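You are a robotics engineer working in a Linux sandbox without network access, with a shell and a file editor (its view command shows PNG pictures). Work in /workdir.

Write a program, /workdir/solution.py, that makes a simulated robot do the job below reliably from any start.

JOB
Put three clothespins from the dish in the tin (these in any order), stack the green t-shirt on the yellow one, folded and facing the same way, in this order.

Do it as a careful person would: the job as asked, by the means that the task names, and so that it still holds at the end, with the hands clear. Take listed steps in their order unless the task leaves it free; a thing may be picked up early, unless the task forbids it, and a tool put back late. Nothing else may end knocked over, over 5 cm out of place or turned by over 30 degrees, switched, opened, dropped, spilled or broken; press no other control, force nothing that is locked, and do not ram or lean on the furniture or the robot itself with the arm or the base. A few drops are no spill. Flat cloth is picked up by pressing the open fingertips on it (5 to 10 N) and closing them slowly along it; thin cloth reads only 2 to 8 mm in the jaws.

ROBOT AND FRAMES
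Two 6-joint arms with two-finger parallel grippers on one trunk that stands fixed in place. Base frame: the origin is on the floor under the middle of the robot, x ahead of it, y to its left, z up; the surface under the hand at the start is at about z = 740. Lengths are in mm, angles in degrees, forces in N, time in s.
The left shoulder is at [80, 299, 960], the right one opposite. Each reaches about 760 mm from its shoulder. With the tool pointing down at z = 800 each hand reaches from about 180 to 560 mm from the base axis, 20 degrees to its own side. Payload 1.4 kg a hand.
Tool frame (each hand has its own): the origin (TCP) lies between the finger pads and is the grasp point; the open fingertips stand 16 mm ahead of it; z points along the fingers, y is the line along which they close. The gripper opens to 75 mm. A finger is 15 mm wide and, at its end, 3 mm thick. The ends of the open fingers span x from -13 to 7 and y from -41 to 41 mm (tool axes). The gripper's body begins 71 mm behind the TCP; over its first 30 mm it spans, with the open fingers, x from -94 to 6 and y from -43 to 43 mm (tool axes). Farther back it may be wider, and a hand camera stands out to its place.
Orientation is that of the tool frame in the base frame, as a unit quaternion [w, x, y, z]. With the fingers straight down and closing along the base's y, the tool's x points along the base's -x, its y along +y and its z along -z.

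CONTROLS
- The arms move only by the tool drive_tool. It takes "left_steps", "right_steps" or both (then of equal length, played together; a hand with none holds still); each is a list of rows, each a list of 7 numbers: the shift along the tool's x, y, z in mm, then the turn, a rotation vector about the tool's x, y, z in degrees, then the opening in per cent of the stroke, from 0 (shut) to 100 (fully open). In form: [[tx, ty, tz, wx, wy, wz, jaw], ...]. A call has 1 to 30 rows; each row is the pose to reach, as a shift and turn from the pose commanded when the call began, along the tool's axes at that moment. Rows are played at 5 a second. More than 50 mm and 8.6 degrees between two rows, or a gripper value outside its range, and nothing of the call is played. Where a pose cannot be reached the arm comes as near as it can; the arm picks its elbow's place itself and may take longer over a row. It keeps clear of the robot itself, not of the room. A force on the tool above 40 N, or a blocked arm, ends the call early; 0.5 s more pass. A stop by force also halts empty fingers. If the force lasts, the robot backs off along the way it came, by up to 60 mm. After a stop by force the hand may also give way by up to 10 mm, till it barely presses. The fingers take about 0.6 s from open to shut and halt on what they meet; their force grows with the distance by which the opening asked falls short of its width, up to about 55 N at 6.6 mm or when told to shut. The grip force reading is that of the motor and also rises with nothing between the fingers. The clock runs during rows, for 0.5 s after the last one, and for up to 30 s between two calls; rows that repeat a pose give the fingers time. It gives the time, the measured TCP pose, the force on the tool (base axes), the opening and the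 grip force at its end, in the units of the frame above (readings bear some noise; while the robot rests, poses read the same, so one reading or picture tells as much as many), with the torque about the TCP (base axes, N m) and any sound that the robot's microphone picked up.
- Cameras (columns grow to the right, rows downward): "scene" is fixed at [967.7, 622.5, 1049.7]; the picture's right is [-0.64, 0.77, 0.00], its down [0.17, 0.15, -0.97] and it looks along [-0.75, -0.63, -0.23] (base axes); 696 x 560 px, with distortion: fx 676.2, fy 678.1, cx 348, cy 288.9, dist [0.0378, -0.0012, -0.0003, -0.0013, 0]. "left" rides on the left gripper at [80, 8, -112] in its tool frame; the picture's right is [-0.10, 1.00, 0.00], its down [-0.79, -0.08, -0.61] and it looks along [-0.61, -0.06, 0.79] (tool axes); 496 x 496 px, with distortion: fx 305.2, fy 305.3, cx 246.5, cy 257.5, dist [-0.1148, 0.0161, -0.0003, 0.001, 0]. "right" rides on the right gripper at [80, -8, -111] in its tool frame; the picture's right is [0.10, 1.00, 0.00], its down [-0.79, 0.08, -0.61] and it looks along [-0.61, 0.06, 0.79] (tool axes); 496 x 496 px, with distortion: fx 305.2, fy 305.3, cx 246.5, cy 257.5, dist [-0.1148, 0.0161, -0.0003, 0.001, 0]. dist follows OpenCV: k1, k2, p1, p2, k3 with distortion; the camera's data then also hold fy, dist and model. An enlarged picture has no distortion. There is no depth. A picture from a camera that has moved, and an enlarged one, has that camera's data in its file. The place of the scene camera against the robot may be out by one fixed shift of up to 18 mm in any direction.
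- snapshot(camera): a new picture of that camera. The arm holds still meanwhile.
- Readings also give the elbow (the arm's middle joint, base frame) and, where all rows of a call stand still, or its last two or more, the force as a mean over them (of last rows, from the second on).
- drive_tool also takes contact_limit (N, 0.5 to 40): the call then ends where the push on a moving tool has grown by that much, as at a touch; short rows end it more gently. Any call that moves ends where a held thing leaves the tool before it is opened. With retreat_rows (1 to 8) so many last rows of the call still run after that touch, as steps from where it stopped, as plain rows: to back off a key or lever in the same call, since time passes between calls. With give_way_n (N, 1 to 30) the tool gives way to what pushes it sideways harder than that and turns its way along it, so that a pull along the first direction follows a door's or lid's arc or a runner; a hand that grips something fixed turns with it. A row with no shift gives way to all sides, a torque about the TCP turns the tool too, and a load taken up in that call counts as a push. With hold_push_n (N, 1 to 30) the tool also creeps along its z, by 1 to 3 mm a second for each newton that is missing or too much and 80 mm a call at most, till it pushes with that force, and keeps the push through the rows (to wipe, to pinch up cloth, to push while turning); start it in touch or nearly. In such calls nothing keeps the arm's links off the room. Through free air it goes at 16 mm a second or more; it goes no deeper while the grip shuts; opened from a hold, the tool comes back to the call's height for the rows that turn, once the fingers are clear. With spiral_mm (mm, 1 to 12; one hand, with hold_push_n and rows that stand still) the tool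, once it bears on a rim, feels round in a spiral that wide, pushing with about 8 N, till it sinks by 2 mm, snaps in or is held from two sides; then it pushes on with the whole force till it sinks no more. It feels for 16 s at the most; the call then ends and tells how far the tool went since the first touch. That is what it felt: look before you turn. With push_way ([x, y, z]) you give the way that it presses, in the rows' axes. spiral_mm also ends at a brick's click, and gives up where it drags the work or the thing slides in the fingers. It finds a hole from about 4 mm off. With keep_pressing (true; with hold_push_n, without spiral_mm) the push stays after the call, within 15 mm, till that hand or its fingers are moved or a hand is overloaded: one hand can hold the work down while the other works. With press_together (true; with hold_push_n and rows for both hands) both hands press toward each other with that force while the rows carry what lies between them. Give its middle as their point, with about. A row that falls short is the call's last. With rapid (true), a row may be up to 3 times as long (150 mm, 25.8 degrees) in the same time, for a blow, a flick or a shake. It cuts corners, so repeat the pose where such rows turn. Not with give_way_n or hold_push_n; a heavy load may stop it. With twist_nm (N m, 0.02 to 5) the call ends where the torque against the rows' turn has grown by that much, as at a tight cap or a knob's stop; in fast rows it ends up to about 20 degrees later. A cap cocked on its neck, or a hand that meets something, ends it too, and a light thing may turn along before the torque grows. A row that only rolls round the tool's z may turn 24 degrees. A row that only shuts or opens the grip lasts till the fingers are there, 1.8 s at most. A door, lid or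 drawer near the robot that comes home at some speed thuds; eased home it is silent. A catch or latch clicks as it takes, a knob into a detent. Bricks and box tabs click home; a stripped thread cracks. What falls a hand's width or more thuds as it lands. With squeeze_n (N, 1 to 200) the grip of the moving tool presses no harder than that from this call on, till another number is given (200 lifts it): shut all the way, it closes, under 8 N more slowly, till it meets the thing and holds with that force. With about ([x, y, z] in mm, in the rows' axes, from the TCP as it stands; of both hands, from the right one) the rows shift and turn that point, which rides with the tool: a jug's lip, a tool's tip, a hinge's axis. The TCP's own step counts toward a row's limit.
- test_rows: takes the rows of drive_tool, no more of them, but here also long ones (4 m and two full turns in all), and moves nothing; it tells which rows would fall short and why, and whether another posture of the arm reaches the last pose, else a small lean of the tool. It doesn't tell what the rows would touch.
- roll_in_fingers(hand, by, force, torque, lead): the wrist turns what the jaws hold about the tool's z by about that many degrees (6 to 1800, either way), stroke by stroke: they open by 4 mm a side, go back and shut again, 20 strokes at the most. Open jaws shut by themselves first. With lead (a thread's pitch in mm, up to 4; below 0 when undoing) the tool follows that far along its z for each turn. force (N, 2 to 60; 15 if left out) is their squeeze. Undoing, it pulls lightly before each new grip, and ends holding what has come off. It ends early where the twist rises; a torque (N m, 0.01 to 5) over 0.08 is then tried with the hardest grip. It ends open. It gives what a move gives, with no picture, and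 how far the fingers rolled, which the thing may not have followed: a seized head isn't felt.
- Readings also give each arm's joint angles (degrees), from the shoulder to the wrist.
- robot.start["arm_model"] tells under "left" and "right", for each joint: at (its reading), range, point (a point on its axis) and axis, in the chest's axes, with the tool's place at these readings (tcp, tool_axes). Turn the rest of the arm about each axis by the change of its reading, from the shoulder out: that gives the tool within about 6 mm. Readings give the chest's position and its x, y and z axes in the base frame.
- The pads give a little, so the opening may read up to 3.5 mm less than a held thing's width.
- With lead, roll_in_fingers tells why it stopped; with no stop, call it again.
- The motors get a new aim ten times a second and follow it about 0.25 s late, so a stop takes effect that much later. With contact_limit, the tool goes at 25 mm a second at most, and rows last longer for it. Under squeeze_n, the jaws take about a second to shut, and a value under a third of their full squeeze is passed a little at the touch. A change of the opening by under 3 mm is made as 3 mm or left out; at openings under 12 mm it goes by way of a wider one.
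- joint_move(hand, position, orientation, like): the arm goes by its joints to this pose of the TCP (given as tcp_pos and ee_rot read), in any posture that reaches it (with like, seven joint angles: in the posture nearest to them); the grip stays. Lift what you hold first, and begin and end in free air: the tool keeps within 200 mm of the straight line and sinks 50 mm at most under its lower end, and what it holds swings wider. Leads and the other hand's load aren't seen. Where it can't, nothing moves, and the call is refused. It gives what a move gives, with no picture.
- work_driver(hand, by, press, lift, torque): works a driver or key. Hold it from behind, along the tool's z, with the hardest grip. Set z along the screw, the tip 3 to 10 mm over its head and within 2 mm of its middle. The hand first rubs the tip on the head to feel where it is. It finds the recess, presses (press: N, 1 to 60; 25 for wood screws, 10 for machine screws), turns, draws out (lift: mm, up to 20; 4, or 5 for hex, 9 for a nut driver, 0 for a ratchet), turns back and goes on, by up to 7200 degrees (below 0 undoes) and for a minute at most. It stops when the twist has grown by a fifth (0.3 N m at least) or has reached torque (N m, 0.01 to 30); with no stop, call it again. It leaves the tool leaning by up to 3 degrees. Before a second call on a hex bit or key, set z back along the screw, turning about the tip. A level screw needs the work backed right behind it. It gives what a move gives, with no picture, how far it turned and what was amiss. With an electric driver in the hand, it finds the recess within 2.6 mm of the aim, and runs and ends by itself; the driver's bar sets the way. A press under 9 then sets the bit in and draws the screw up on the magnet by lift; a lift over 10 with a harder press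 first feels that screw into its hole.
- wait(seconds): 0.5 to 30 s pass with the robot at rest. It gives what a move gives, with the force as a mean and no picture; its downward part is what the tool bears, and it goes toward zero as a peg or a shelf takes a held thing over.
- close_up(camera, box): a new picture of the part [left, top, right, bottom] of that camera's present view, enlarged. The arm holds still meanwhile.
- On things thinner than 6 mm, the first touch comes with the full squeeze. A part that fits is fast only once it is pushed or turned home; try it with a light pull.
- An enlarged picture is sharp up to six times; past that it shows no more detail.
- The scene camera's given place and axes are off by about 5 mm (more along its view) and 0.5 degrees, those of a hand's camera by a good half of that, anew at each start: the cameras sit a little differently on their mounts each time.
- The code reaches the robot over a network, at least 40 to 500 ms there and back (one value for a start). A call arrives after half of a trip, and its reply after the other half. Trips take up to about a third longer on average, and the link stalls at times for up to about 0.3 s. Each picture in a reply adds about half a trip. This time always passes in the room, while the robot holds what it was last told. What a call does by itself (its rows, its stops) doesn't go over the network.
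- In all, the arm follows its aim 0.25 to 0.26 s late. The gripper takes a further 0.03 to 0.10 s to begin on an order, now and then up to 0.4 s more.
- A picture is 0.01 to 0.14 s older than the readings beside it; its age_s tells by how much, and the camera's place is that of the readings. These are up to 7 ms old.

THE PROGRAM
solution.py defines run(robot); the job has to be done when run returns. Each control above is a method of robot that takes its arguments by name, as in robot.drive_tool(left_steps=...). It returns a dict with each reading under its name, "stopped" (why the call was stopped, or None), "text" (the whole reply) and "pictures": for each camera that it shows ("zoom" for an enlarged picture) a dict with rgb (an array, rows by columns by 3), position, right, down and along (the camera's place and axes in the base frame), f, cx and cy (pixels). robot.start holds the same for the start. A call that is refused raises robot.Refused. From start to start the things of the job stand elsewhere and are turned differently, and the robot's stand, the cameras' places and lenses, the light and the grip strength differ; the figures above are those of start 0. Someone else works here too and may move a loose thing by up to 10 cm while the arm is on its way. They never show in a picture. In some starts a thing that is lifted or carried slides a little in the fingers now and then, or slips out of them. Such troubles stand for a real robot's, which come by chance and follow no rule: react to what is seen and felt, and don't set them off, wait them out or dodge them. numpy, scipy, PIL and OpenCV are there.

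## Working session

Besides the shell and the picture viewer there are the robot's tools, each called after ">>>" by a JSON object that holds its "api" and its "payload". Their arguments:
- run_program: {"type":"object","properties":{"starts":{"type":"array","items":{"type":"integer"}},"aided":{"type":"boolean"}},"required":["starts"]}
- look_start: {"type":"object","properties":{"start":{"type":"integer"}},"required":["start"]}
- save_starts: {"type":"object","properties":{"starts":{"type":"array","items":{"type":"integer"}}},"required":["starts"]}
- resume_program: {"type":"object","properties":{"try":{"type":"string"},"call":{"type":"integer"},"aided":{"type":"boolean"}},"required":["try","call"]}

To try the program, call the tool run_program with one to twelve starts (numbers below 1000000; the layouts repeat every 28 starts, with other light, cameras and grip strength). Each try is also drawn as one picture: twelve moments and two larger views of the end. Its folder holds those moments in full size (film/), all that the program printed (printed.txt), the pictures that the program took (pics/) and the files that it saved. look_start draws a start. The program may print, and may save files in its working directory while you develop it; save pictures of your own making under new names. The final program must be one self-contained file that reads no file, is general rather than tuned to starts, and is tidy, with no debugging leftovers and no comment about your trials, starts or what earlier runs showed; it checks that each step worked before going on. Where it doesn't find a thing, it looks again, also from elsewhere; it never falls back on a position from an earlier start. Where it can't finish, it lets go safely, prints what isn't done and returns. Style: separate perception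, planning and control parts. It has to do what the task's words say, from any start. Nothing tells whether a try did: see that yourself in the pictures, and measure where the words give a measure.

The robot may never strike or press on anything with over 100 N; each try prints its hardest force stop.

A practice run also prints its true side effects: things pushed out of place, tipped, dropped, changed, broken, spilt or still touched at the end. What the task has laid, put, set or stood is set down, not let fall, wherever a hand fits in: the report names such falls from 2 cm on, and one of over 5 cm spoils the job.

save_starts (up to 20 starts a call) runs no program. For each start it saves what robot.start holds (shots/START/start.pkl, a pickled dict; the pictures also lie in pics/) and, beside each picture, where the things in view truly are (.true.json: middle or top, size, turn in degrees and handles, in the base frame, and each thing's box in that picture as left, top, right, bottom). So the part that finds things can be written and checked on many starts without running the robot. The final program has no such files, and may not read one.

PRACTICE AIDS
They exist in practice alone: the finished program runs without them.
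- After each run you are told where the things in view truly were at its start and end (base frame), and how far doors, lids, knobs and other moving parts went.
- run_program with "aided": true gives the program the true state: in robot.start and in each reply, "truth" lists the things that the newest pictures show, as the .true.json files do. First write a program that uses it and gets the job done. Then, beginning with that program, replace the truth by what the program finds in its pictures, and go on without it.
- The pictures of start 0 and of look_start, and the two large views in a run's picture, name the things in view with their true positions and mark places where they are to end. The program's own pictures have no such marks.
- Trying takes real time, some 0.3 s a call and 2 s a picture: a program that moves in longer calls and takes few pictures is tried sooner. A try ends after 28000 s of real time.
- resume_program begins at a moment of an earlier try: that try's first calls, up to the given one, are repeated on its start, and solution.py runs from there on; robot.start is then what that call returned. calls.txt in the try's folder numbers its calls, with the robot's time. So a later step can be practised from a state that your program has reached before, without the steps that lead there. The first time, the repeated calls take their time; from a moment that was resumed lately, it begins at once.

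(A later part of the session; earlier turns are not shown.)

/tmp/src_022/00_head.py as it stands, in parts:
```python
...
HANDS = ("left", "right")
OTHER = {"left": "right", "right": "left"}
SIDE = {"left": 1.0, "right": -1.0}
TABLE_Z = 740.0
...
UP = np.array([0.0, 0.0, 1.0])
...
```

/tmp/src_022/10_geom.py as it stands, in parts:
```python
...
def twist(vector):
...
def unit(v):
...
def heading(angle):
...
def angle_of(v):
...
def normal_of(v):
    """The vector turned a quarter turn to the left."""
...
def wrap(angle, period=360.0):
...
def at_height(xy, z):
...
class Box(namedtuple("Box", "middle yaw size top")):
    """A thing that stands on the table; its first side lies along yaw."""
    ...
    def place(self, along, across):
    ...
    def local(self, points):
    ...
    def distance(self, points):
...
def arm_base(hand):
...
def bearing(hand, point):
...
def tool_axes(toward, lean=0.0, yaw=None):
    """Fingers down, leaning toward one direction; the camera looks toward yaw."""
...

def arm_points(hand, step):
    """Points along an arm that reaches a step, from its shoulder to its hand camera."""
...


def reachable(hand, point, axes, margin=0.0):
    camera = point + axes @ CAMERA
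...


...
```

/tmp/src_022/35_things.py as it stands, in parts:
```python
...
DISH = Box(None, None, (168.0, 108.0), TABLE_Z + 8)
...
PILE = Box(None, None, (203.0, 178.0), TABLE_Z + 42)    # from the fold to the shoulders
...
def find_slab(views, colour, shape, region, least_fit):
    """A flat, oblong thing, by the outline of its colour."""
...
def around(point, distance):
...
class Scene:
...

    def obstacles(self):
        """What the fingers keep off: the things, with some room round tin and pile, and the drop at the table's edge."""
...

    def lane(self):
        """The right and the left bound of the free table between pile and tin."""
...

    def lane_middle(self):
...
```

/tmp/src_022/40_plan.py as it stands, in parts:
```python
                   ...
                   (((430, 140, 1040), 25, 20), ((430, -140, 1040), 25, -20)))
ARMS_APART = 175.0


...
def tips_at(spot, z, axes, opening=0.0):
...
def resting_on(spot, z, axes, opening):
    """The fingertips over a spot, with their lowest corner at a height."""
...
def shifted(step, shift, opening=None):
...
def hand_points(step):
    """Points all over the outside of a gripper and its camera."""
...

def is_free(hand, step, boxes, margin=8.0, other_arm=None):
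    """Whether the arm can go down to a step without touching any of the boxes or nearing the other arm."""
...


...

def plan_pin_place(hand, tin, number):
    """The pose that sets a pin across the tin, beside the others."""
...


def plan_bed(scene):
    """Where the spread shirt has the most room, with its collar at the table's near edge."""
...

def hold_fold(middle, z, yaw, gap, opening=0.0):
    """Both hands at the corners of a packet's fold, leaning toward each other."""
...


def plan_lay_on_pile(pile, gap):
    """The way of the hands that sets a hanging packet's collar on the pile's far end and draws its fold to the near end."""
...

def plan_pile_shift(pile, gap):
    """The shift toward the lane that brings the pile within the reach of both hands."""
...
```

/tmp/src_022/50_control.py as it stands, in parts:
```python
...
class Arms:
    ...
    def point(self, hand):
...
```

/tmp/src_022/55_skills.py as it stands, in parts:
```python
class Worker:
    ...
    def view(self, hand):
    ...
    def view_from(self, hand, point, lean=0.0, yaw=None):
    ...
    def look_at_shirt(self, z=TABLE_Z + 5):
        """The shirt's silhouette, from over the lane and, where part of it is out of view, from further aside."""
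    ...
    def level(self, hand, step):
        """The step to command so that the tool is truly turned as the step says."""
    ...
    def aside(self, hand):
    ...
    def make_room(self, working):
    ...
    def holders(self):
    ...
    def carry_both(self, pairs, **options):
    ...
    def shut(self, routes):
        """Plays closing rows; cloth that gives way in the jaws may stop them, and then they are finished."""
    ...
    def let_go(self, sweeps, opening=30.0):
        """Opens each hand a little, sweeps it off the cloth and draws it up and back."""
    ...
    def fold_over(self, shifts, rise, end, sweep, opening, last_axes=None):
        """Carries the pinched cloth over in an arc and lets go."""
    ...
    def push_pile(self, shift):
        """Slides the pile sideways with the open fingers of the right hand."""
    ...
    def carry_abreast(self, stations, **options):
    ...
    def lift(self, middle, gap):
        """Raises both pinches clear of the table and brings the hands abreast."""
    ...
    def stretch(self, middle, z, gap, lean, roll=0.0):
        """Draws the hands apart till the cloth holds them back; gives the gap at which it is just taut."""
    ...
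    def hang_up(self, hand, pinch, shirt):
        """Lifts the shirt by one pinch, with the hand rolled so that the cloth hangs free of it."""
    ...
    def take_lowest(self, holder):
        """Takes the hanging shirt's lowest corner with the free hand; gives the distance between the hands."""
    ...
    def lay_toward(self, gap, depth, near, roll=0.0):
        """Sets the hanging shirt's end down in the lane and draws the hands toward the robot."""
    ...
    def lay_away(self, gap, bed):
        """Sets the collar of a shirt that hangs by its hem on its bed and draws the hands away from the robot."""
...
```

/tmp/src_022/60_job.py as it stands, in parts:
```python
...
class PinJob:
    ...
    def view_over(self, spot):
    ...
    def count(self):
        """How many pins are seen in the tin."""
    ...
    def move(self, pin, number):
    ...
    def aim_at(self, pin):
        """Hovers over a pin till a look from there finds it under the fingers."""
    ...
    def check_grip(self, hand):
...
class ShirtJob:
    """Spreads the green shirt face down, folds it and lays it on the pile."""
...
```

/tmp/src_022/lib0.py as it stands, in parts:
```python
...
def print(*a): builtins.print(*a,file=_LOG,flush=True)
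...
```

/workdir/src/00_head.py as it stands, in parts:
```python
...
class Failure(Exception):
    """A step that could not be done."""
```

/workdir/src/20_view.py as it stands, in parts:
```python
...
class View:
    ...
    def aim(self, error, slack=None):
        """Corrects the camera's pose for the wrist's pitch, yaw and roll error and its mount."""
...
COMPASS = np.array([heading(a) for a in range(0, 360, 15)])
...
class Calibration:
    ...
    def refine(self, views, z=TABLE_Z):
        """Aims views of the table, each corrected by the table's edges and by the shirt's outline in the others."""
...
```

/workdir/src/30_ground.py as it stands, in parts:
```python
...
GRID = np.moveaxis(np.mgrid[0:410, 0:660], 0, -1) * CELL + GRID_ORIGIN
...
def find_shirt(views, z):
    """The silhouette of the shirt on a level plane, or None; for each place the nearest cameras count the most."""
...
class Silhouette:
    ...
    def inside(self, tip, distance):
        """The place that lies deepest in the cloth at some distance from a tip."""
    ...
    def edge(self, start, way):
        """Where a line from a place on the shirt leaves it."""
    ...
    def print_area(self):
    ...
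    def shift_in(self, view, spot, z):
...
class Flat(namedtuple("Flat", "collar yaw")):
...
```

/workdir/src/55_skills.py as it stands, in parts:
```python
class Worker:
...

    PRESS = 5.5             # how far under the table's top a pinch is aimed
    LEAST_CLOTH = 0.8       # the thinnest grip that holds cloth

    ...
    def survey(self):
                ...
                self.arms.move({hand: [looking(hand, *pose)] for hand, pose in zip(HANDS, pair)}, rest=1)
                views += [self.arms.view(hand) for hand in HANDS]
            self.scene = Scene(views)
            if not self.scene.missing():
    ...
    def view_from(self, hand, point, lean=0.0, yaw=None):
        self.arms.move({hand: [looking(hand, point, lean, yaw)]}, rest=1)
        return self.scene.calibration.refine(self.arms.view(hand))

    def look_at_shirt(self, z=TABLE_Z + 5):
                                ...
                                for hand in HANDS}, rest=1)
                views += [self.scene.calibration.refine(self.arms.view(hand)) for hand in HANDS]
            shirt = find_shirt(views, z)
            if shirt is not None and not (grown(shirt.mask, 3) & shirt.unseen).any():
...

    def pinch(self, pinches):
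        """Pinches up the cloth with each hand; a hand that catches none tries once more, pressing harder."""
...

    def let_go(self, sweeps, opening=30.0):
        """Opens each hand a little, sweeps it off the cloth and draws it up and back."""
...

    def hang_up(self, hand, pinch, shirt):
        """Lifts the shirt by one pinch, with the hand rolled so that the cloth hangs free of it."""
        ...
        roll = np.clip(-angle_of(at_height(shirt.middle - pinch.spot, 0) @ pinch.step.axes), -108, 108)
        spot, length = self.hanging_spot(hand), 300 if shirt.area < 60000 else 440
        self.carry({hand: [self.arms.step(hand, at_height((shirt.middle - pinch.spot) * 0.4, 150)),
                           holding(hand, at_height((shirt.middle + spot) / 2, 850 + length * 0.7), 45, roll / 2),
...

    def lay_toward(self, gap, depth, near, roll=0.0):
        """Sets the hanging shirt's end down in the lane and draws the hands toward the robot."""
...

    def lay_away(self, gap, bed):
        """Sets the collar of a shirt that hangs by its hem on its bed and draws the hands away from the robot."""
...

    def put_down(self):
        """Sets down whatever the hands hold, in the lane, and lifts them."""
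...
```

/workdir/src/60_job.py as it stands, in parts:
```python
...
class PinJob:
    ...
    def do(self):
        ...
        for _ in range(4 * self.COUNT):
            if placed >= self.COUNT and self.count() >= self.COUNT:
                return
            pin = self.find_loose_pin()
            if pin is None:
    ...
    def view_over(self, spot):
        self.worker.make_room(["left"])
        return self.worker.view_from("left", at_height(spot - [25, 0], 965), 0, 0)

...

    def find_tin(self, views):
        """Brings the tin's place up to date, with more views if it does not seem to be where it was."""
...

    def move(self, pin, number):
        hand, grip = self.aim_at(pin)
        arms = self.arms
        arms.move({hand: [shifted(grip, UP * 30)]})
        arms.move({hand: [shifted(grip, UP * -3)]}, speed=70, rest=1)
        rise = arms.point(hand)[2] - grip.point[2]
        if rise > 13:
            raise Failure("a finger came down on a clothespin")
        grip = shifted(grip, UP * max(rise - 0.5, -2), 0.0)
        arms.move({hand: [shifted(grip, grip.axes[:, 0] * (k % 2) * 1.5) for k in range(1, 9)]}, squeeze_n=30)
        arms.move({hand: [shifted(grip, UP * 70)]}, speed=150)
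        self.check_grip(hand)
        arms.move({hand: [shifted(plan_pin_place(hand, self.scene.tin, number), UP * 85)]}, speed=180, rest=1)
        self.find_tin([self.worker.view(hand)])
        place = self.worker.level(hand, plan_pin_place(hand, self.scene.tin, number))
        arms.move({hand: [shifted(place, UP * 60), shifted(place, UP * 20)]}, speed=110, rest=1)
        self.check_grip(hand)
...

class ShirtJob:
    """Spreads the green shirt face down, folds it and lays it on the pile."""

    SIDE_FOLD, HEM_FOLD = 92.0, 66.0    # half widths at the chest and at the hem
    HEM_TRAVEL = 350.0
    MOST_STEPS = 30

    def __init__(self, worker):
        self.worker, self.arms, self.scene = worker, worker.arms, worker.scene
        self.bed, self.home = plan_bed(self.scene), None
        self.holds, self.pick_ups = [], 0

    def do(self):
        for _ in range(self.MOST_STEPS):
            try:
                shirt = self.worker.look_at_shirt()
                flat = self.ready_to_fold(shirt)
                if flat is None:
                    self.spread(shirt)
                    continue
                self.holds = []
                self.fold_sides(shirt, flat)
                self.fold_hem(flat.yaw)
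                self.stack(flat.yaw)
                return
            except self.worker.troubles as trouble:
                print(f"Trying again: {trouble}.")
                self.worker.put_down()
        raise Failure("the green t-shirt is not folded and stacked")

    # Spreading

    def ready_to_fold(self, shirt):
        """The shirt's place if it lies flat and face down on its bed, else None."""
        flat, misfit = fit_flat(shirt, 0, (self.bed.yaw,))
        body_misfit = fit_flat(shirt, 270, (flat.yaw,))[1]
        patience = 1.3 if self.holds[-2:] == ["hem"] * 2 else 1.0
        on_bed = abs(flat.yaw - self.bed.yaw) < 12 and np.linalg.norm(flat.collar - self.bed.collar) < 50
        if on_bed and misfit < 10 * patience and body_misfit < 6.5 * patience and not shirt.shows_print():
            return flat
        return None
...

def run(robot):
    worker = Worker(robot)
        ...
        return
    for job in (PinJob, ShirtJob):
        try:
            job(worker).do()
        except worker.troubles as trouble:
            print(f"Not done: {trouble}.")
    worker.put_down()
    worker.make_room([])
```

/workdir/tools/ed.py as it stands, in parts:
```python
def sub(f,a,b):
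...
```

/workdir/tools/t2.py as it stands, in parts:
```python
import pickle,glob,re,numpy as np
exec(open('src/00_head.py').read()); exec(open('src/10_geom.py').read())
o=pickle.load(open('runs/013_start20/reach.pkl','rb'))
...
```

View /workdir/v/a.jpg

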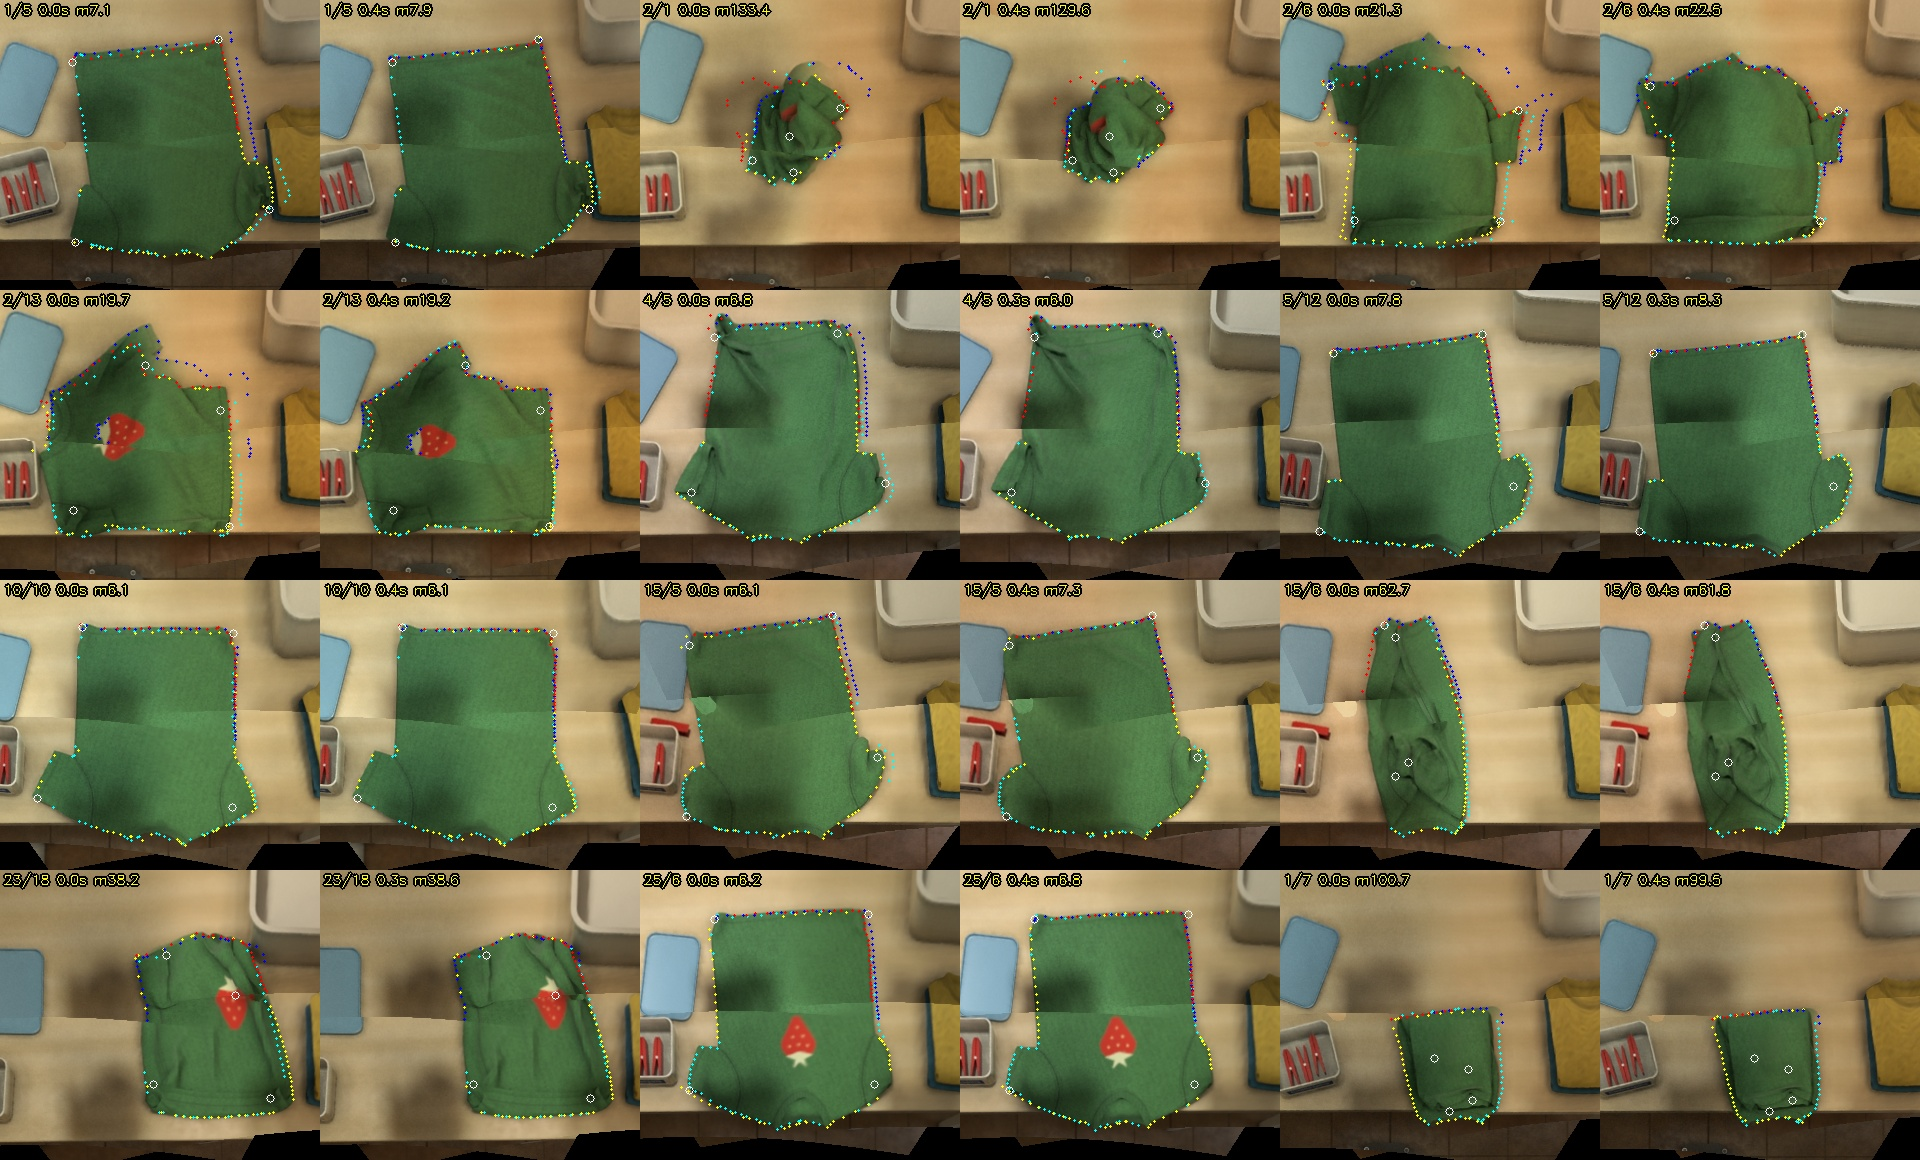

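```bash
cd /workdir; cat > /tmp/e2.py <<'E'
exec(open('tools/ed.py').read())
sub('20_view.py','[::14]','[::13]')
g=open('src/10_geom.py').read(); i=g.index('def arm_points'); j=g.index('def reachable'); open('tools/armpts.py','w').write(g[i:j]); open('src/10_geom.py','w').write(g[:i]+g[j:])
sub('40_plan.py','ARMS_APART = 175.0\n','')
between('40_plan.py','def is_free(','def plan_pin_place','''def is_free(hand, step, boxes, margin=8.0):
    """Whether the arm can go down to a step without touching any of the boxes."""
    if not all(reachable(hand, step.point + rise * UP, step.axes, 2) for rise in (0, 30)):
        return False
    points = hand_points(step)
    return not any(np.any((box.distance(points) < margin) & (points[:, 2] < box.top + margin)) for box in boxes)


# Where a pinch is wanted, and how far it may move inward, turn and lean; the first lean is the best.
Wish = namedtuple("Wish", "start inward deepest opening yaw play leans z",
                  defaults=(sorted(range(-12, 52, 3), key=abs), TABLE_Z))
Pinch = namedtuple("Pinch", "step spot cost")


def plan_pinch(hand, wish, scene):
    """The pose with both fingertips level that comes nearest to a wish; None if there is none."""
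    boxes = scene.obstacles(wish.z)
    choices = sorted((abs(off) + abs(lean - wish.leans[0]), wish.yaw + off, lean)
                     for off in range(-wish.play, wish.play + 1, 5) for lean in wish.leans)
    for depth in range(0, wish.deepest + 1, 4):
        spot = wish.start + wish.inward * depth
        for cost, toward, lean in choices:
            step = resting_on(spot, wish.z, tool_axes(toward, lean), wish.opening)
            if is_free(hand, step, boxes):
                return Pinch(step, spot, cost + 4 * depth)
    return None


def at_tip(hand, shirt, tip, deepest):
    spot = shirt.inside(tip, 16)
    return Wish(spot, unit(spot - tip), deepest, 40.0, bearing(hand, spot), 45)


def helpful_holds(shirt, last):
    """The holds that bring the shirt nearer to lying flat and face down, best first, as a name and a tip for each hand.

    A shirt that hangs from a diagonal is laid as a triangle whose far tip is a sleeve. It is then laid by its
    sleeves, which spreads the hem, and at last by the hem. It ends face down only if each hand holds the side
    that is to lie on its side; else it is hung from a corner by the hand that should have that corner.
    """
    flat, misfit = fit_flat(shirt)
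    body, body_misfit = fit_flat(shirt, 270, (-20, 0, 20))
    hem_is_spread = body_misfit < 8 and abs(body.yaw) < 35
    face = -1 if shirt.print_area() > 150 else 1
    if shirt.area > 110000 and misfit < 21 or shirt.area > 100000 and misfit < 30 and not hem_is_spread:
        hem, sleeve = ({hand: flat.corner(shirt, part, face * SIDE[hand]) for hand in HANDS} for part in ("hem", "sleeve"))
    elif hem_is_spread:
        hem = {hand: body.corner(shirt, "hem", face * SIDE[hand]) for hand in HANDS}
        sleeve = {hand: shirt.tip(heading(115 * face * SIDE[hand])) for hand in HANDS}
    else:
        return triangle_holds(shirt, last)
    return ([("hem", hem)] * (last != "hem") + [("sleeves", sleeve)]
            + [("diagonal", {hand: sleeve[hand], OTHER[hand]: hem[OTHER[hand]]}) for hand in HANDS]
            + [("corner", {hand: part[hand]}) for part in (sleeve, hem) for hand in HANDS])


def triangle_holds(shirt, last):
    """The holds for a triangle; one that shows the print has its sleeves on the right sides."""
    ends = {hand: shirt.tip(heading(115 * SIDE[hand])) for hand in HANDS}
    base = ends["left"] - ends["right"]
    away = -normal_of(unit(base))
    far = shirt.tip(away)
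    if np.linalg.norm(base) < 350 or (far - ends["left"]) @ away < 170:
        return []
    hand = max(HANDS, key=lambda hand: np.linalg.norm(ends[hand] - far))
    if shirt.print_area() > 500 or last in ("corner", "diagonal"):
        return [("sleeves", {hand: ends[hand], OTHER[hand]: far})]
    return [("corner", {hand: far}), ("corner", {OTHER[hand]: ends[hand]})]


def plan_hold(shirt, scene, last):
    """The name and the wishes of the best hold that the hands reach without crossing, or None."""
    for name, tips in helpful_holds(shirt, last):
        if len(tips) == 2 and tips["left"][1] < tips["right"][1] + 70:
            continue
        wishes = {hand: at_tip(hand, shirt, tip, {"hem": 20, "sleeves": 52}.get(name, 32)) for hand, tip in tips.items()}
        if all(plan_pinch(hand, wish, scene) for hand, wish in wishes.items()):
            return name, wishes
    return None


def plan_pick_up(shirt, scene, skip):
    """A hand's wish at one of the tips that stand out the most, or in the middle of a shirt that lies on the pile."""
    if scene.pile.distance(shirt.middle) == 0:
        spot = (shirt.middle + scene.pile.middle) / 2
        return {"right": Wish(spot, unit(scene.pile.middle - spot), 20, 40.0, bearing("right", spot), 45)._replace(z=scene.pile.top + 4)}
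    tips = []
    for tip in sorted((shirt.tip(way) for way in COMPASS), key=lambda tip: -np.linalg.norm(tip - shirt.middle)):
        if all(np.linalg.norm(tip - other) > 40 for other in tips):
            tips.append(tip)
    for deepest in (8, 100):
        plans = []
        for tip, hand in product(tips, HANDS):
            wish = at_tip(hand, shirt, tip, deepest)
            pinch = plan_pinch(hand, wish, scene)
            if pinch is not None:
                askew = abs(wrap(angle_of(tip - shirt.middle) - bearing(hand, tip)))
                plans.append((pinch.cost + max(askew - 90, 0) / 2 - np.linalg.norm(tip - shirt.middle), {hand: wish}))
        if plans:
            return sorted(plans, key=lambda plan: plan[0])[skip % len(plans)][1]
    raise Failure("no hand reaches the t-shirt")


def plan_pin_grip(pin, boxes):
    """A hand and its plainest pose across a pin; close to the tin it opens less, tilts, and grips off the middle."""
    choices = product(range(0, 40, 2), (0, -14, 14), (0, -12, 12, -24, 24), (40.0, 29.0))
    for lean, tilt, along, opening in sorted(choices, key=lambda c: c[0] + 3 * abs(c[1]) + 2 * abs(c[2]) - 2 * c[3]):
        for hand in HANDS:
            toward = bearing(hand, pin.middle)
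            for yaw in sorted((pin.yaw, pin.yaw + 180), key=lambda yaw: abs(wrap(yaw - toward))):
                axes = tool_axes(toward, lean, yaw) @ twist([tilt, 0, 0])
                step = resting_on(pin.place(along, 0), TABLE_Z + (2.0 if tilt else 5.5), axes, opening)
                if is_free(hand, step, boxes, 0.5 if tilt else 3.0):
                    return hand, step
    raise Failure("no hand reaches a clothespin")


''')
between('40_plan.py','def hold_fold(','def plan_lay_on_pile','''def plan_hem_spot(scene):
    """Where the middle of the hem is set down so that both hands reach its corners well."""
    def cost(spot):
        corners = {hand: spot + [0, SIDE[hand] * 150] for hand in HANDS}
        lacking = [50 - scene.dish.distance(corners["left"]), (scene.lane()[0] + 40 - corners["right"][1]) / 2,
                   corners["left"][1] - scene.lane()[1] - 20, (590 - spot[0]) / 2]
        lacking += [np.linalg.norm(corners[hand] - arm_base(hand)) - 600 for hand in HANDS]
        if scene.basket is not None:
            lacking.append(110 - scene.basket.distance(corners["right"]))
        return np.square(np.maximum(lacking, 0)).sum() + (spot[1] - scene.lane_middle()) ** 2 / 100

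    return min((np.array(spot) for spot in product(range(520, 591, 10), np.arange(*scene.lane(), 10))), key=cost)


FOLD_LEANS = (29, 26, 23, 20, 16, 12)


def hold_fold(middle, z, yaw, gap):
    """Both hands at the corners of a packet's fold, leaning toward each other."""
    return {hand: tips_at(middle + heading(yaw + 90) * SIDE[hand] * gap / 2, z, tool_axes(yaw - SIDE[hand] * 90, FOLD_LEANS[0]))
            for hand in HANDS}


''')
between('35_things.py','    def obstacles(self):','    def lane(self)','''    def obstacles(self, z=TABLE_Z):
        """What fingers at some height keep off: the things, with room round tin and pile, and the drop at the table's edge."""
        pile = self.pile._replace(middle=self.pile.place(10, 0), size=np.add(self.pile.size, (26, 14)))
        tin = self.tin._replace(size=np.add(self.tin.size, 8), top=self.tin.top + 6)
        near, _, yaw = self.calibration.table
        drop = Box([near, 0] - heading(yaw) * 204, yaw, (400, 1600), TABLE_Z)
        return [box for box in (tin, self.dish, pile, self.basket, drop) if box is not None and box.top >= z]

''')
f='55_skills.py'
sub(f,'    PRESS = 5.5             # how far under the table\'s top a pinch is aimed\n','')
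sub(f,'return self.scene.calibration.refine(self.arms.view(hand))','return self.scene.calibration.refine([self.arms.view(hand)])[0]')
sub(f,'''                views += [self.scene.calibration.refine(self.arms.view(hand)) for hand in HANDS]
            shirt = find_shirt(views, z)''','''                views += [self.arms.view(hand) for hand in HANDS]
            shirt = find_shirt(self.scene.calibration.refine(views, z), z)''')
between(f,'    def pinch(self','    def let_go','''    def pinch(self, wishes, shirt, thickness=4.0):
        """Pinches up the cloth with each hand, aimed by a look from close above, and gives the places.

        A hand that catches no cloth tries once more, further in.
        """
        pinches = {hand: plan_pinch(hand, wish, self.scene) for hand, wish in wishes.items()}
        if None in pinches.values():
            raise Failure("a hand does not reach its place on the t-shirt")
        self.make_room(wishes)
        for further in (0, 12):
            empty = [hand for hand in wishes if hand not in self.holders()]
            goals = {hand: self.level(hand, pinches[hand].step) for hand in empty}
            self.arms.move({hand: [shifted(goal, UP * height - goal.axes[:, 2] * 35) for height in (25, 45)[1 - bool(further):]]
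                            for hand, goal in goals.items()}, rest=1)
            for hand in empty:
                wish = wishes[hand]
                shift = shirt.shift_in(self.view(hand), pinches[hand].spot, wish.z + thickness) + wish.inward * further
                pinches[hand] = plan_pinch(hand, wish._replace(start=wish.start + shift), self.scene) or pinches[hand]
            self.press_and_close({hand: self.level(hand, pinches[hand].step) for hand in empty}, further / 4)
            if set(wishes) <= set(self.holders()):
                return {hand: pinch.spot for hand, pinch in pinches.items()}
        raise Failure("a pinch caught no cloth")

    def press_and_close(self, goals, harder):
        """Presses the open fingertips on the cloth and closes them along it; a stretched arm is softer and is aimed deeper."""
        arms, routes = self.arms, {}
        press = {hand: np.interp(np.linalg.norm(goal.point[:2] - arm_base(hand)), (230, 480), (3.0, 5.5)) + harder
                 for hand, goal in goals.items()}
        try:
            arms.move({hand: [shifted(goal, UP * height) for height in (42, 24, 8, 5.5 - 2 * press[hand] + harder)]
                       for hand, goal in goals.items()})
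        except Failure:
            if any(arms.point(hand)[2] > goal.point[2] + 20 for hand, goal in goals.items()):
                raise
        for hand, goal in goals.items():
            ease = UP * np.clip(arms.point(hand)[2] - arms.aim[hand].point[2] - press[hand], -4, 20)
            rub = goal.axes[:, 0] * [1.3, 1.3, 0]
            routes[hand] = [arms.step(hand, ease + rub * (-1) ** k, goal.opening * max(1 - k / 3, 0)) for k in range(1, 6)]
            routes[hand].append(arms.step(hand, ease + UP * 12, 0.0))
        self.shut(routes)

''')
between(f,'    def hang_up(','        spot, length =','''    def hang_up(self, hand, wish, shirt):
        """Lifts the shirt by one pinch, with the hand rolled so that the cloth hangs free of it."""
        inward = at_height(shirt.middle - self.pinch({hand: wish}, shirt)[hand], 0)
        roll = np.clip(-angle_of(inward @ self.arms.aim[hand].axes), -108, 108)
''')
sub(f,'self.arms.step(hand, at_height((shirt.middle - pinch.spot) * 0.4, 150))','self.arms.step(hand, inward * 0.4 + UP * 150)')
between(f,'    def lay_toward(','    def lay_away','''    def lay_toward(self, gap, depth, near, far=None, roll=0.0):
        """Sets the hanging shirt's end down at a far spot of the lane and draws the hands toward the robot."""
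        right, left = np.add(self.scene.lane(), (40, -55))
        narrow = min(gap, left - right)
        y = np.clip(0 if far is None else far[1], right + narrow / 2, left - narrow / 2)
        far = np.array([near + depth + 50, y]) if far is None else far
        way = np.array([near, y]) - far
        stations = [(far, depth + 70, gap, 80, 1), (far, depth - 15, gap, 75, 1)]
        for ahead, least, width, lean, share in ((-way[0] - 70, 0, gap, 65, 1), (110, 145, (gap + narrow) / 2, 30, 0.8), (30, 80, narrow, 10, 0.6)):
            drawn = -way[0] - ahead
            stations.append((far + way * drawn / -way[0], max(depth + 18 - 0.95 * drawn, least), width, lean, share))
        stations.append((far + way, 32, narrow, 0, 0.5))
        self.carry_abreast([(spot, TABLE_Z + height, width, lean, roll * share) for spot, height, width, lean, share in stations], speed=200)
        self.let_go({hand: (-10, 0) for hand in HANDS}, 36.0)

''')
sub(f,'    def put_down(self):','''    def recover(self):
        """Frees the hands after a trouble; where setting down fails too, each hand opens and rises by itself."""
        for _ in range(2):
            try:
                return self.put_down()
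            except self.troubles as trouble:
                print(f"Could not set down: {trouble}.")
        for hand in HANDS:
            try:
                self.arms.move({hand: [self.arms.step(hand, UP * 3, 50), self.aside(hand)]}, speed=120)
            except self.troubles as trouble:
                print(f"The {hand} hand is not clear: {trouble}.")

    def put_down(self):''')
f='60_job.py'
between(f,'    def move(self, pin, number):','        self.find_tin([self.worker.view(hand)])','''    def move(self, pin, number):
        hand, grip = self.aim_at(pin)
        arms = self.arms
        arms.move({hand: [shifted(grip, UP * 30)]})
        arms.move({hand: [shifted(grip, UP * -3)]}, speed=70, rest=1)
        rise = arms.point(hand)[2] - grip.point[2]
        if rise > 13:
            raise Failure("a finger came down on a clothespin")
        grip = shifted(grip, UP * max(rise - 0.5, -2), 0.0)
        arms.move({hand: [shifted(grip, grip.axes[:, 0] * (k % 2) * 1.5) for k in range(1, 9)]}, squeeze_n=30)
        over = shifted(self.worker.level(hand, plan_pin_place(hand, self.scene.tin, number)), UP * 58)
        lifted = shifted(grip, UP * (36 if self.scene.tin.distance(pin.middle) > 70 else 60))
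        arms.move({hand: [lifted, lifted._replace(axes=over.axes)]}, speed=150)
        self.check_grip(hand)
        arms.move({hand: [over._replace(point=at_height(lifted.point, over.point[2])), over]}, speed=180, rest=1)
''')
sub(f,'[shifted(place, UP * 60), shifted(place, UP * 20)]','[shifted(place, UP * 58), shifted(place, UP * 20)]')
sub(f,'spot - [25, 0], 965','spot - [42, 0], 965')
sub(f,'''    def find_tin(self, views):''','''    def find_dish(self):
        """Brings the dish's place up to date; gripping pins may have dragged it."""
        known = self.scene.dish
        self.scene.dish = find_slab([self.view_over(known.middle)], "blue", DISH, around(known.middle, 140), 0.2) or known

    def find_tin(self, views):''')
sub(f,'''            if placed >= self.COUNT and self.count() >= self.COUNT:
                return
''','''            if placed >= self.COUNT and self.count() >= self.COUNT:
                return self.find_dish()
''')
between(f,'class ShirtJob:','def run(robot)','''class ShirtJob:
    """Spreads the green shirt face down, folds it and lays it on the pile."""

    SIDE_FOLD, HEM_FOLD = 90.0, 66.0    # half widths at the chest and at the hem
    HEM_SHORT = 88.0                    # the strip's length less the way of the hands that fold it
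    MOST_STEPS, MOST_FOLDS = 40, 4

    def __init__(self, worker):
        self.worker, self.arms, self.scene = worker, worker.arms, worker.scene
        self.bed, self.hem_spot, self.home = plan_bed(self.scene), plan_hem_spot(self.scene), None
        self.holds, self.pick_ups, self.folds = [], 0, 0

    def do(self):
        for _ in range(self.MOST_STEPS):
            try:
                self.return_pile()
                shirt = self.worker.look_at_shirt()
                flat = self.ready_to_fold(shirt)
                if flat is None:
                    self.spread(shirt)
                    continue
                self.holds, self.folds = [], self.folds + 1
                self.fold_sides(shirt, flat)
                self.fold_hem(flat.yaw)
                fault = self.stack(flat.yaw)
                if fault is None or self.folds >= self.MOST_FOLDS:
                    break
                print(f"Folding again: {fault}.")
            except self.worker.troubles as trouble:
                print(f"Trying again: {trouble}.")
                self.worker.recover()
        else:
            fault = "the green t-shirt is not folded and stacked"
        self.return_pile()
        if fault is not None:
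            raise Failure(fault)

    # Spreading

    def ready_to_fold(self, shirt):
        """The shirt's place if it lies flat and face down on its bed, else None."""
        flat, misfit = fit_flat(shirt, 0, (self.bed.yaw,))
        body_misfit = fit_flat(shirt, 270, (flat.yaw,))[1]
        patience = 1 + 0.15 * max(self.holds.count("hem") - 1, 0)
        on_bed = abs(flat.yaw - self.bed.yaw) < 12 and np.linalg.norm(flat.collar - self.bed.collar) < 50
        if on_bed and misfit < 10 * patience and body_misfit < 7 * patience and shirt.print_area() < 500:
            return flat
        return None

    def spread(self, shirt):
        """Lifts the shirt by the best hold that it offers and lays it out; starts afresh where that leads nowhere."""
        worker, bed = self.worker, self.bed
        name, wishes = plan_hold(shirt, self.scene, self.holds[-1] if self.holds else None) or (None, None)
        if name is None or len(self.holds) >= 10 or self.holds[-3:] == [name] * 3:
            name, wishes = None, plan_pick_up(shirt, self.scene, self.pick_ups % 3)
            self.holds, self.pick_ups = [], self.pick_ups + 1
        self.holds.append(name)
        middle = np.array([470.0, np.clip(self.scene.lane_middle(), -70, 70)])
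        if len(wishes) == 1:
            (holder, wish), = wishes.items()
            worker.hang_up(holder, wish, shirt)
            length = worker.take_lowest(holder)
            gap = np.clip(0.75 * length, 200, 330)
            worker.carry_abreast([(middle, 1270, gap, 80, 80)])
            worker.lay_toward(worker.stretch(middle, 1270, max(gap, length - 20), 80, 80), 310, 320, roll=80)
        elif name == "hem":
            worker.pinch(wishes, shirt)
            worker.lift(bed.place(260, 0), 220)
            worker.carry_abreast([(bed.place(110, 0), 1190, 220, 45)])
            worker.lay_away(worker.stretch(bed.place(110, 0), 1190, 235, 45), bed)
        else:
            worker.pinch(wishes, shirt)
            worker.lift(middle, 260)
            worker.carry_abreast([(middle, 1250, 280, 75)])
            gap = worker.stretch(middle, 1250, 300, 75)
            worker.lay_toward(gap, *((370, 305, self.hem_spot) if name == "sleeves" else (310, 320)))

    # Folding

    def fold_sides(self, shirt, flat):
        """Folds in the corners of the hem, and then the sleeves, which those folds have moved."""
        along = flat.axes()[0]
        hem = shirt.edge(flat.place(340, 0), along)
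        for hand in HANDS:
            self.fold_in(hand, shirt, flat, hem - along * 22, self.HEM_FOLD, opening=28.0, inset=6, rise=0.9, sweep=22)
        shirt = self.worker.look_at_shirt()
        for hand in HANDS:
            self.fold_in(hand, shirt, flat, hem - along * 305, self.SIDE_FOLD, opening=36.0, inset=12, rise=0.65, sweep=45)

    def fold_in(self, hand, shirt, flat, middle, half_width, opening, inset, rise, sweep):
        """Folds the edge that lies abreast of a place on the shirt's middle line in, along a line at half_width."""
        outward = flat.axes()[1] * SIDE[hand]
        wish = Wish(shirt.edge(middle, outward) - outward * inset, -outward, 60, opening, flat.yaw, 25)
        travel = 2 * ((self.worker.pinch({hand: wish}, shirt)[hand] - middle) @ outward - half_width) - 16
        self.worker.fold_over({hand: -outward * max(travel, 30)}, rise, 6, sweep, opening * 2 / 3)

    def fold_hem(self, yaw):
        """Folds the strip's hem up to its shoulders."""
        worker, along, across = self.worker, heading(yaw), heading(yaw + 90)
        strip = worker.look_at_shirt(TABLE_Z + 10)
        box = strip.box(yaw)
        if not 150 < box.size[1] < 220:
            raise Failure("the t-shirt's sides are not folded in")
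        outward = {hand: unit(along + across * SIDE[hand]) for hand in HANDS}
        spots = worker.pinch({hand: Wish(strip.tip(way) - way * 18, -way, 48, 46.0, yaw - SIDE[hand] * 55, 10, (45, 48, 51))
                              for hand, way in outward.items()}, strip, 10)
        deeper = {hand: max(box.size[0] / 2 - 20 - box.local(spot)[0], 0) for hand, spot in spots.items()}
        worker.fold_over({hand: -along * (box.size[0] - self.HEM_SHORT - 2 * min(deeper[hand], 20)) for hand in HANDS}, 0.65, 14, 45, 24.0,
                         {hand: tool_axes(yaw - SIDE[hand] * 80, 42) for hand in HANDS})

    # Stacking

    def stack(self, yaw):
        """Lays the packet on the pile; tells what is not neat about it there, or gives None."""
        packet = self.worker.look_at_shirt(TABLE_Z + 15)
        middle, gap = self.find_fold(packet, yaw)
        if self.fetch_pile(gap):
            packet = self.worker.look_at_shirt(TABLE_Z + 15)
            middle, gap = self.find_fold(packet, yaw)
        self.turn_onto_pile(packet, middle, yaw, gap)
        return self.check_stack()

    def find_fold(self, packet, yaw):
        """The middle between the two places at which to take the packet's fold, and their distance."""
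        along, across = heading(yaw), heading(yaw + 90)
        below = packet.edge(packet.middle, along) - along * 25
        left, right = (packet.edge(below, across * side) for side in (1, -1))
        width = np.linalg.norm(left - right)
        if not 135 < width < 220:
            raise Failure("the t-shirt is not folded square")
        return (left + right) / 2 + along * 13, max(width - 38, 118)

    def fetch_pile(self, gap):
        """Finds the pile and slides it within reach; tells whether it had to be slid."""
        for pushes in range(4):
            self.find_pile()
            shift = plan_pile_shift(self.scene.pile, gap - 10)
            if not shift.any():
                return pushes > 0
            self.worker.push_pile(shift + unit(shift) * 10)
        raise Failure("the pile does not come within reach")

    def return_pile(self):
        if self.home is not None and np.linalg.norm(self.home - self.scene.pile.middle) > 25:
            way_home = self.home - self.scene.pile.middle
            self.worker.push_pile(way_home + unit(way_home) * 4)

    def views_of_pile(self):
        self.worker.make_room(["right"])
        pile = self.scene.pile
        return [self.worker.view_from("right", at_height(pile.place(along, across), 1010), 0, pile.yaw + yaw)
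                for along, across, yaw in ((-10, 0, 0), (50, 50, -20), (50, -50, 20))]

    def find_pile(self):
        pile = find_slab(self.views_of_pile(), "yellow", PILE, around(self.scene.pile.middle, 200), 0.3)
        if pile is None:
            raise Failure("the yellow t-shirt is not to be seen")
        self.scene.pile = pile
        if self.home is None:
            self.home = pile.middle

    def turn_onto_pile(self, packet, middle, yaw, gap):
        """Lifts the packet by the corners of its fold, and lays it on the pile with its front up."""
        worker, pile = self.worker, self.scene.pile
        outward = {hand: heading(yaw + 90 * SIDE[hand]) for hand in HANDS}
        spots = worker.pinch({hand: Wish(middle + way * gap / 2, -way, 16, 50.0, angle_of(-way), 0, FOLD_LEANS)
                              for hand, way in outward.items()}, packet, 15)
        middle, gap = (spots["left"] + spots["right"]) / 2, np.linalg.norm(spots["left"] - spots["right"])
        worker.carry_both([hold_fold(middle - heading(yaw) * back, TABLE_Z + height, yaw, gap)
                           for back, height in ((35, 90), (100, 190), (135, 255), (115, 305))], speed=150)
        worker.carry_both(plan_lay_on_pile(pile, gap), speed=120)
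        worker.let_go({hand: -heading(pile.yaw) * 22 for hand in HANDS}, 30.0)

    def check_stack(self):
        pile = self.scene.pile
        shirt = find_shirt(self.views_of_pile(), pile.top + 12)
        if shirt is None:
            return "the green t-shirt is not on the pile"
        box = shirt.box(pile.yaw)
        print("stack", pile.local(box.middle), box.size, round(shirt.area / np.prod(box.size), 2), pile.local(GRID[shirt.emblem].mean(0)))
        return None


''')
between(f,'    for job in (PinJob, ShirtJob):','','''    for job in (PinJob, ShirtJob):
        try:
            job(worker).do()
        except worker.troubles as trouble:
            print(f"Not done: {trouble}.")
            worker.recover()
    try:
        worker.make_room([])
    except worker.troubles as trouble:
        print(f"The hands are not clear: {trouble}.")
''')
E
python3 /tmp/e2.py; tail -22 src/60_job.py; cat > tools/pol2.py <<'E'
exec(open('tools/load.py').read()); exec(open('tools/looks.py').read())
N=['HL','HR','SR','SL']
def lab(p,t):
    d=np.linalg.norm(np.array(t['own_corners'])[:,:2]-p,axis=1); return f"{N[d.argmin()]}{d.min():3.0f}"
for run in sys.argv[1:]:
  sc=scene_of(run)
  class W: scene=sc; arms=None
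  job=ShirtJob(W); print(run,job.hem_spot,np.array(sc.lane()))
  for f in sorted(glob.glob(run+'/top*_do.pkl')):
    s,t=sil_of(f)
    if not t or not t['own_corners'] or s.area<45000: continue
    t0=time.time(); r=job.ready_to_fold(s); h=None if r else plan_hold(s,sc,None)
    print(' ',f.split('top')[1][:2],'READY' if r else h and (h[0],{k:(lab(plan_pinch(k,w,sc).spot,t),plan_pinch(k,w,sc).cost) for k,w in h[1].items()}),f'{time.time()-t0:.1f}s')
E
timeout 570 python3 tools/pol2.py runs/022_*
```

```text
        box = shirt.box(pile.yaw)
        print("stack", pile.local(box.middle), box.size, round(shirt.area / np.prod(box.size), 2), pile.local(GRID[shirt.emblem].mean(0)))
        return None


def run(robot):
    worker = Worker(robot)
    try:
        worker.survey()
    except worker.troubles as trouble:
        print(f"Nothing is done: {trouble}.")
        return
    for job in (PinJob, ShirtJob):
        try:
            job(worker).do()
        except worker.troubles as trouble:
            print(f"Not done: {trouble}.")
            worker.recover()
    try:
        worker.make_room([])
    except worker.troubles as trouble:
        print(f"The hands are not clear: {trouble}.")
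runs/022_start0 [590.   19.4] [-280.6  158.9]
  03 ('corner', {'left': ('SL 34', 39)}) 0.3s
  04 ('corner', {'left': ('SL 84', 30)}) 0.3s
  05 ('diagonal', {'right': ('SR 15', 10), 'left': ('HL  8', 3)}) 0.8s
  06 ('hem', {'left': ('HL 17', 30), 'right': ('HR 60', 36)}) 0.4s
  07 ('hem', {'left': ('HL 19', 30), 'right': ('HR 62', 36)}) 0.5s
  08 ('hem', {'left': ('HL 28', 27), 'right': ('HR 62', 36)}) 0.5s
  10 ('corner', {'right': ('SL 18', 39)}) 0.4s
  11 ('diagonal', {'right': ('SR  6', 42), 'left': ('HL 20', 15)}) 0.6s
  12 ('hem', {'left': ('HL 25', 33), 'right': ('HR  7', 36)}) 0.4s
  13 READY 0.0s
  14 None 0.4s
  16 ('corner', {'left': ('SR 13', 27)}) 0.4s
  17 ('corner', {'left': ('SL 92', 36)}) 0.4s
  18 ('corner', {'left': ('SR 15', 36)}) 0.4s
runs/022_start1 [560.   -6.5] [-246.5  154.9]
  03 ('sleeves', {'right': ('SR 15', 0), 'left': ('SL 16', 36)}) 0.4s
  04 ('hem', {'left': ('HL 25', 33), 'right': ('HR 15', 75)}) 0.8s
  05 READY 0.0s
runs/022_start10 [590. 102.] [-198.   334.4]
  03 ('corner', {'left': ('SL 17', 21)}) 0.4s
  04 ('sleeves', {'left': ('SL 32', 0), 'right': ('SR  8', 45)}) 0.4s
  06 ('corner', {'right': ('SR 11', 48)}) 0.4s
  07 ('sleeves', {'left': ('SL 27', 45), 'right': ('SR 34', 25)}) 0.4s
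  08 ('hem', {'left': ('HL 19', 12), 'right': ('HR 13', 27)}) 0.4s
  09 ('hem', {'left': ('HL 18', 27), 'right': ('HR 22', 33)}) 0.3s
  10 READY 0.0s
runs/022_start12 [580. 177.] [-173.   294.8]
  03 ('sleeves', {'left': ('SL 10', 0), 'right': ('SR 55', 85)}) 0.9s
  04 ('sleeves', {'left': ('SL  7', 0), 'right': ('SR 23', 46)}) 1.2s
  05 ('hem', {'left': ('HL 15', 15), 'right': ('HR 40', 44)}) 0.4s
  06 ('hem', {'left': ('HL 18', 15), 'right': ('HR 40', 44)}) 0.5s
  07 ('hem', {'left': ('HL  9', 15), 'right': ('HR 34', 49)}) 0.4s
  08 ('hem', {'left': ('HL 11', 15), 'right': ('HR 34', 49)}) 0.5s
  09 ('hem', {'left': ('HL 12', 15), 'right': ('HR 29', 45)}) 0.4s
  10 ('hem', {'left': ('HL  8', 15), 'right': ('HR 29', 45)}) 0.5s
  12 ('corner', {'left': ('SL  9', 15)}) 0.5s
  13 ('corner', {'left': ('SL 12', 15)}) 0.4s
  14 ('sleeves', {'left': ('SL 14', 0), 'right': ('SR 23', 83)}) 1.0s
  16 ('corner', {'left': ('SL 20', 96)}) 0.8s
  17 None 0.3s
  19 ('corner', {'left': ('SL 20', 15)}) 0.3s
  20 ('hem', {'left': ('HL 24', 15), 'right': ('HR 22', 155)}) 2.2s
  21 READY 0.0s
  22 READY 0.0s
  23 ('corner', {'left': ('HL 12', 30)}) 0.4s
runs/022_start14 [550.   -1.8] [-291.8  146. ]
  03 ('sleeves', {'left': ('SR 10', 0), 'right': ('HR  9', 9)}) 0.4s
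  04 ('diagonal', {'left': ('SL 23', 67), 'right': ('HR 22', 63)}) 1.7s
  05 ('sleeves', {'left': ('SL 21', 35), 'right': ('SR  6', 39)}) 0.8s
  06 ('hem', {'left': ('HL 13', 33), 'right': ('HR 27', 56)}) 0.6s
  07 ('hem', {'left': ('HL 19', 27), 'right': ('HR 30', 64)}) 0.5s
  08 ('sleeves', {'left': ('SL 14', 0), 'right': ('SR 81', 0)}) 1.1s
  10 ('sleeves', {'left': ('SR201', 0), 'right': ('HR 15', 0)}) 0.5s
  11 ('corner', {'left': ('HL 22', 48)}) 0.5s
  12 None 0.5s
  14 ('corner', {'right': ('HR  2', 18)}) 0.5s
  15 ('hem', {'left': ('HL 16', 0), 'right': ('HR 19', 25)}) 0.7s
  16 ('hem', {'left': ('HL 27', 36), 'right': ('HR 49', 52)}) 0.5s
  17 ('corner', {'left': ('SR 20', 83)}) 0.6s
  18 ('hem', {'left': ('HL 11', 9), 'right': ('HR  9', 18)}) 0.4s
  19 READY 0.0s
runs/022_start15 [520.  -97.7] [-387.7   86.3]
  03 ('sleeves', {'right': ('SR  3', 45), 'left': ('SL 15', 48)}) 0.8s
  04 ('hem', {'left': ('HL 24', 36), 'right': ('HR 34', 146)}) 2.3s
  05 READY 0.0s
runs/022_start2 [560.   7.] [-263.   203.7]
  03 None 0.3s
  05 ('corner', {'left': ('HR 16', 27)}) 0.3s
  06 ('corner', {'left': ('SL 14', 45)}) 0.4s
  08 ('sleeves', {'left': ('SL 22', 16), 'right': ('SR 19', 24)}) 0.4s
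  09 ('sleeves', {'right': ('HR 41', 143), 'left': ('HL154', 33)}) 4.7s
  10 ('corner', {'right': ('SL 26', 45)}) 0.4s
  11 ('corner', {'left': ('SR 22', 45)}) 0.5s
  12 ('corner', {'left': ('SL 24', 45)}) 1.5s
  13 ('sleeves', {'left': ('SL 29', 10), 'right': ('SR 44', 45)}) 0.7s
  15 ('sleeves', {'right': ('HR  8', 63), 'left': ('SR 17', 27)}) 1.7s
runs/022_start23 [580. 153.] [-187.   380.4]
  05 ('corner', {'left': ('SL 16', 36)}) 0.3s
  06 ('sleeves', {'right': ('HL 90', 0), 'left': ('SR 11', 39)}) 0.3s
  08 ('sleeves', {'left': ('SL136', 0), 'right': ('HR102', 24)}) 0.4s
  09 None 0.4s
  11 ('corner', {'right': ('SL137', 27)}) 0.4s
  12 ('corner', {'right': ('SL134', 30)}) 0.3s
  13 ('corner', {'right': ('SL137', 30)}) 0.4s
  14 ('corner', {'right': ('SL140', 30)}) 0.4s
  16 ('sleeves', {'right': ('SR 82', 0), 'left': ('HL 49', 0)}) 0.3s
  17 ('corner', {'right': ('HR 25', 36)}) 0.4s
  18 None 0.4s
  20 ('corner', {'left': ('SL 90', 36)}) 0.4s
runs/022_start25 [550.   3.] [-257.   230.3]
  04 None 0.4s
  05 ('hem', {'left': ('HR 18', 24), 'right': ('HL 26', 61)}) 1.1s
  06 ('corner', {'left': ('SL 22', 18)}) 0.4s
runs/022_start3 [590.  15.] [-295.   198.4]
  03 ('corner', {'right': ('SR 13', 18)}) 0.4s
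  04 ('sleeves', {'left': ('SL 34', 179), 'right': ('SR 23', 5)}) 1.6s
  05 ('sleeves', {'left': ('SL 25', 163), 'right': ('SR 22', 10)}) 1.6s
runs/022_start4 [580.  -14.7] [-344.7  183.7]
  03 ('corner', {'right': ('SR 16', 24)}) 0.5s
  04 ('sleeves', {'left': ('SL 33', 211), 'right': ('SR 16', 52)}) 3.1s
  05 READY 0.0s
runs/022_start5 [570.   27.1] [-292.9  153.1]
  03 None 0.4s
  04 ('corner', {'left': ('SL  9', 15)}) 0.3s
  05 ('corner', {'left': ('SL 30', 21)}) 0.4s
  06 ('diagonal', {'left': ('SL 13', 61), 'right': ('HR  5', 18)}) 1.1s
  07 ('diagonal', {'left': ('SL 10', 35), 'right': ('HR  8', 15)}) 0.5s
  08 ('hem', {'left': ('HL 40', 30), 'right': ('HR 19', 33)}) 0.5s
  09 ('hem', {'left': ('HL 34', 30), 'right': ('HR 18', 36)}) 0.6s
  11 ('hem', {'left': ('HL 18', 24), 'right': ('HR 11', 81)}) 0.6s
  12 READY 0.0s
  13 None 0.3s
  15 ('sleeves', {'right': ('HL 21', 42), 'left': ('SR 18', 18)}) 0.5s
  16 ('corner', {'right': ('SR  5', 3)}) 0.8s
```

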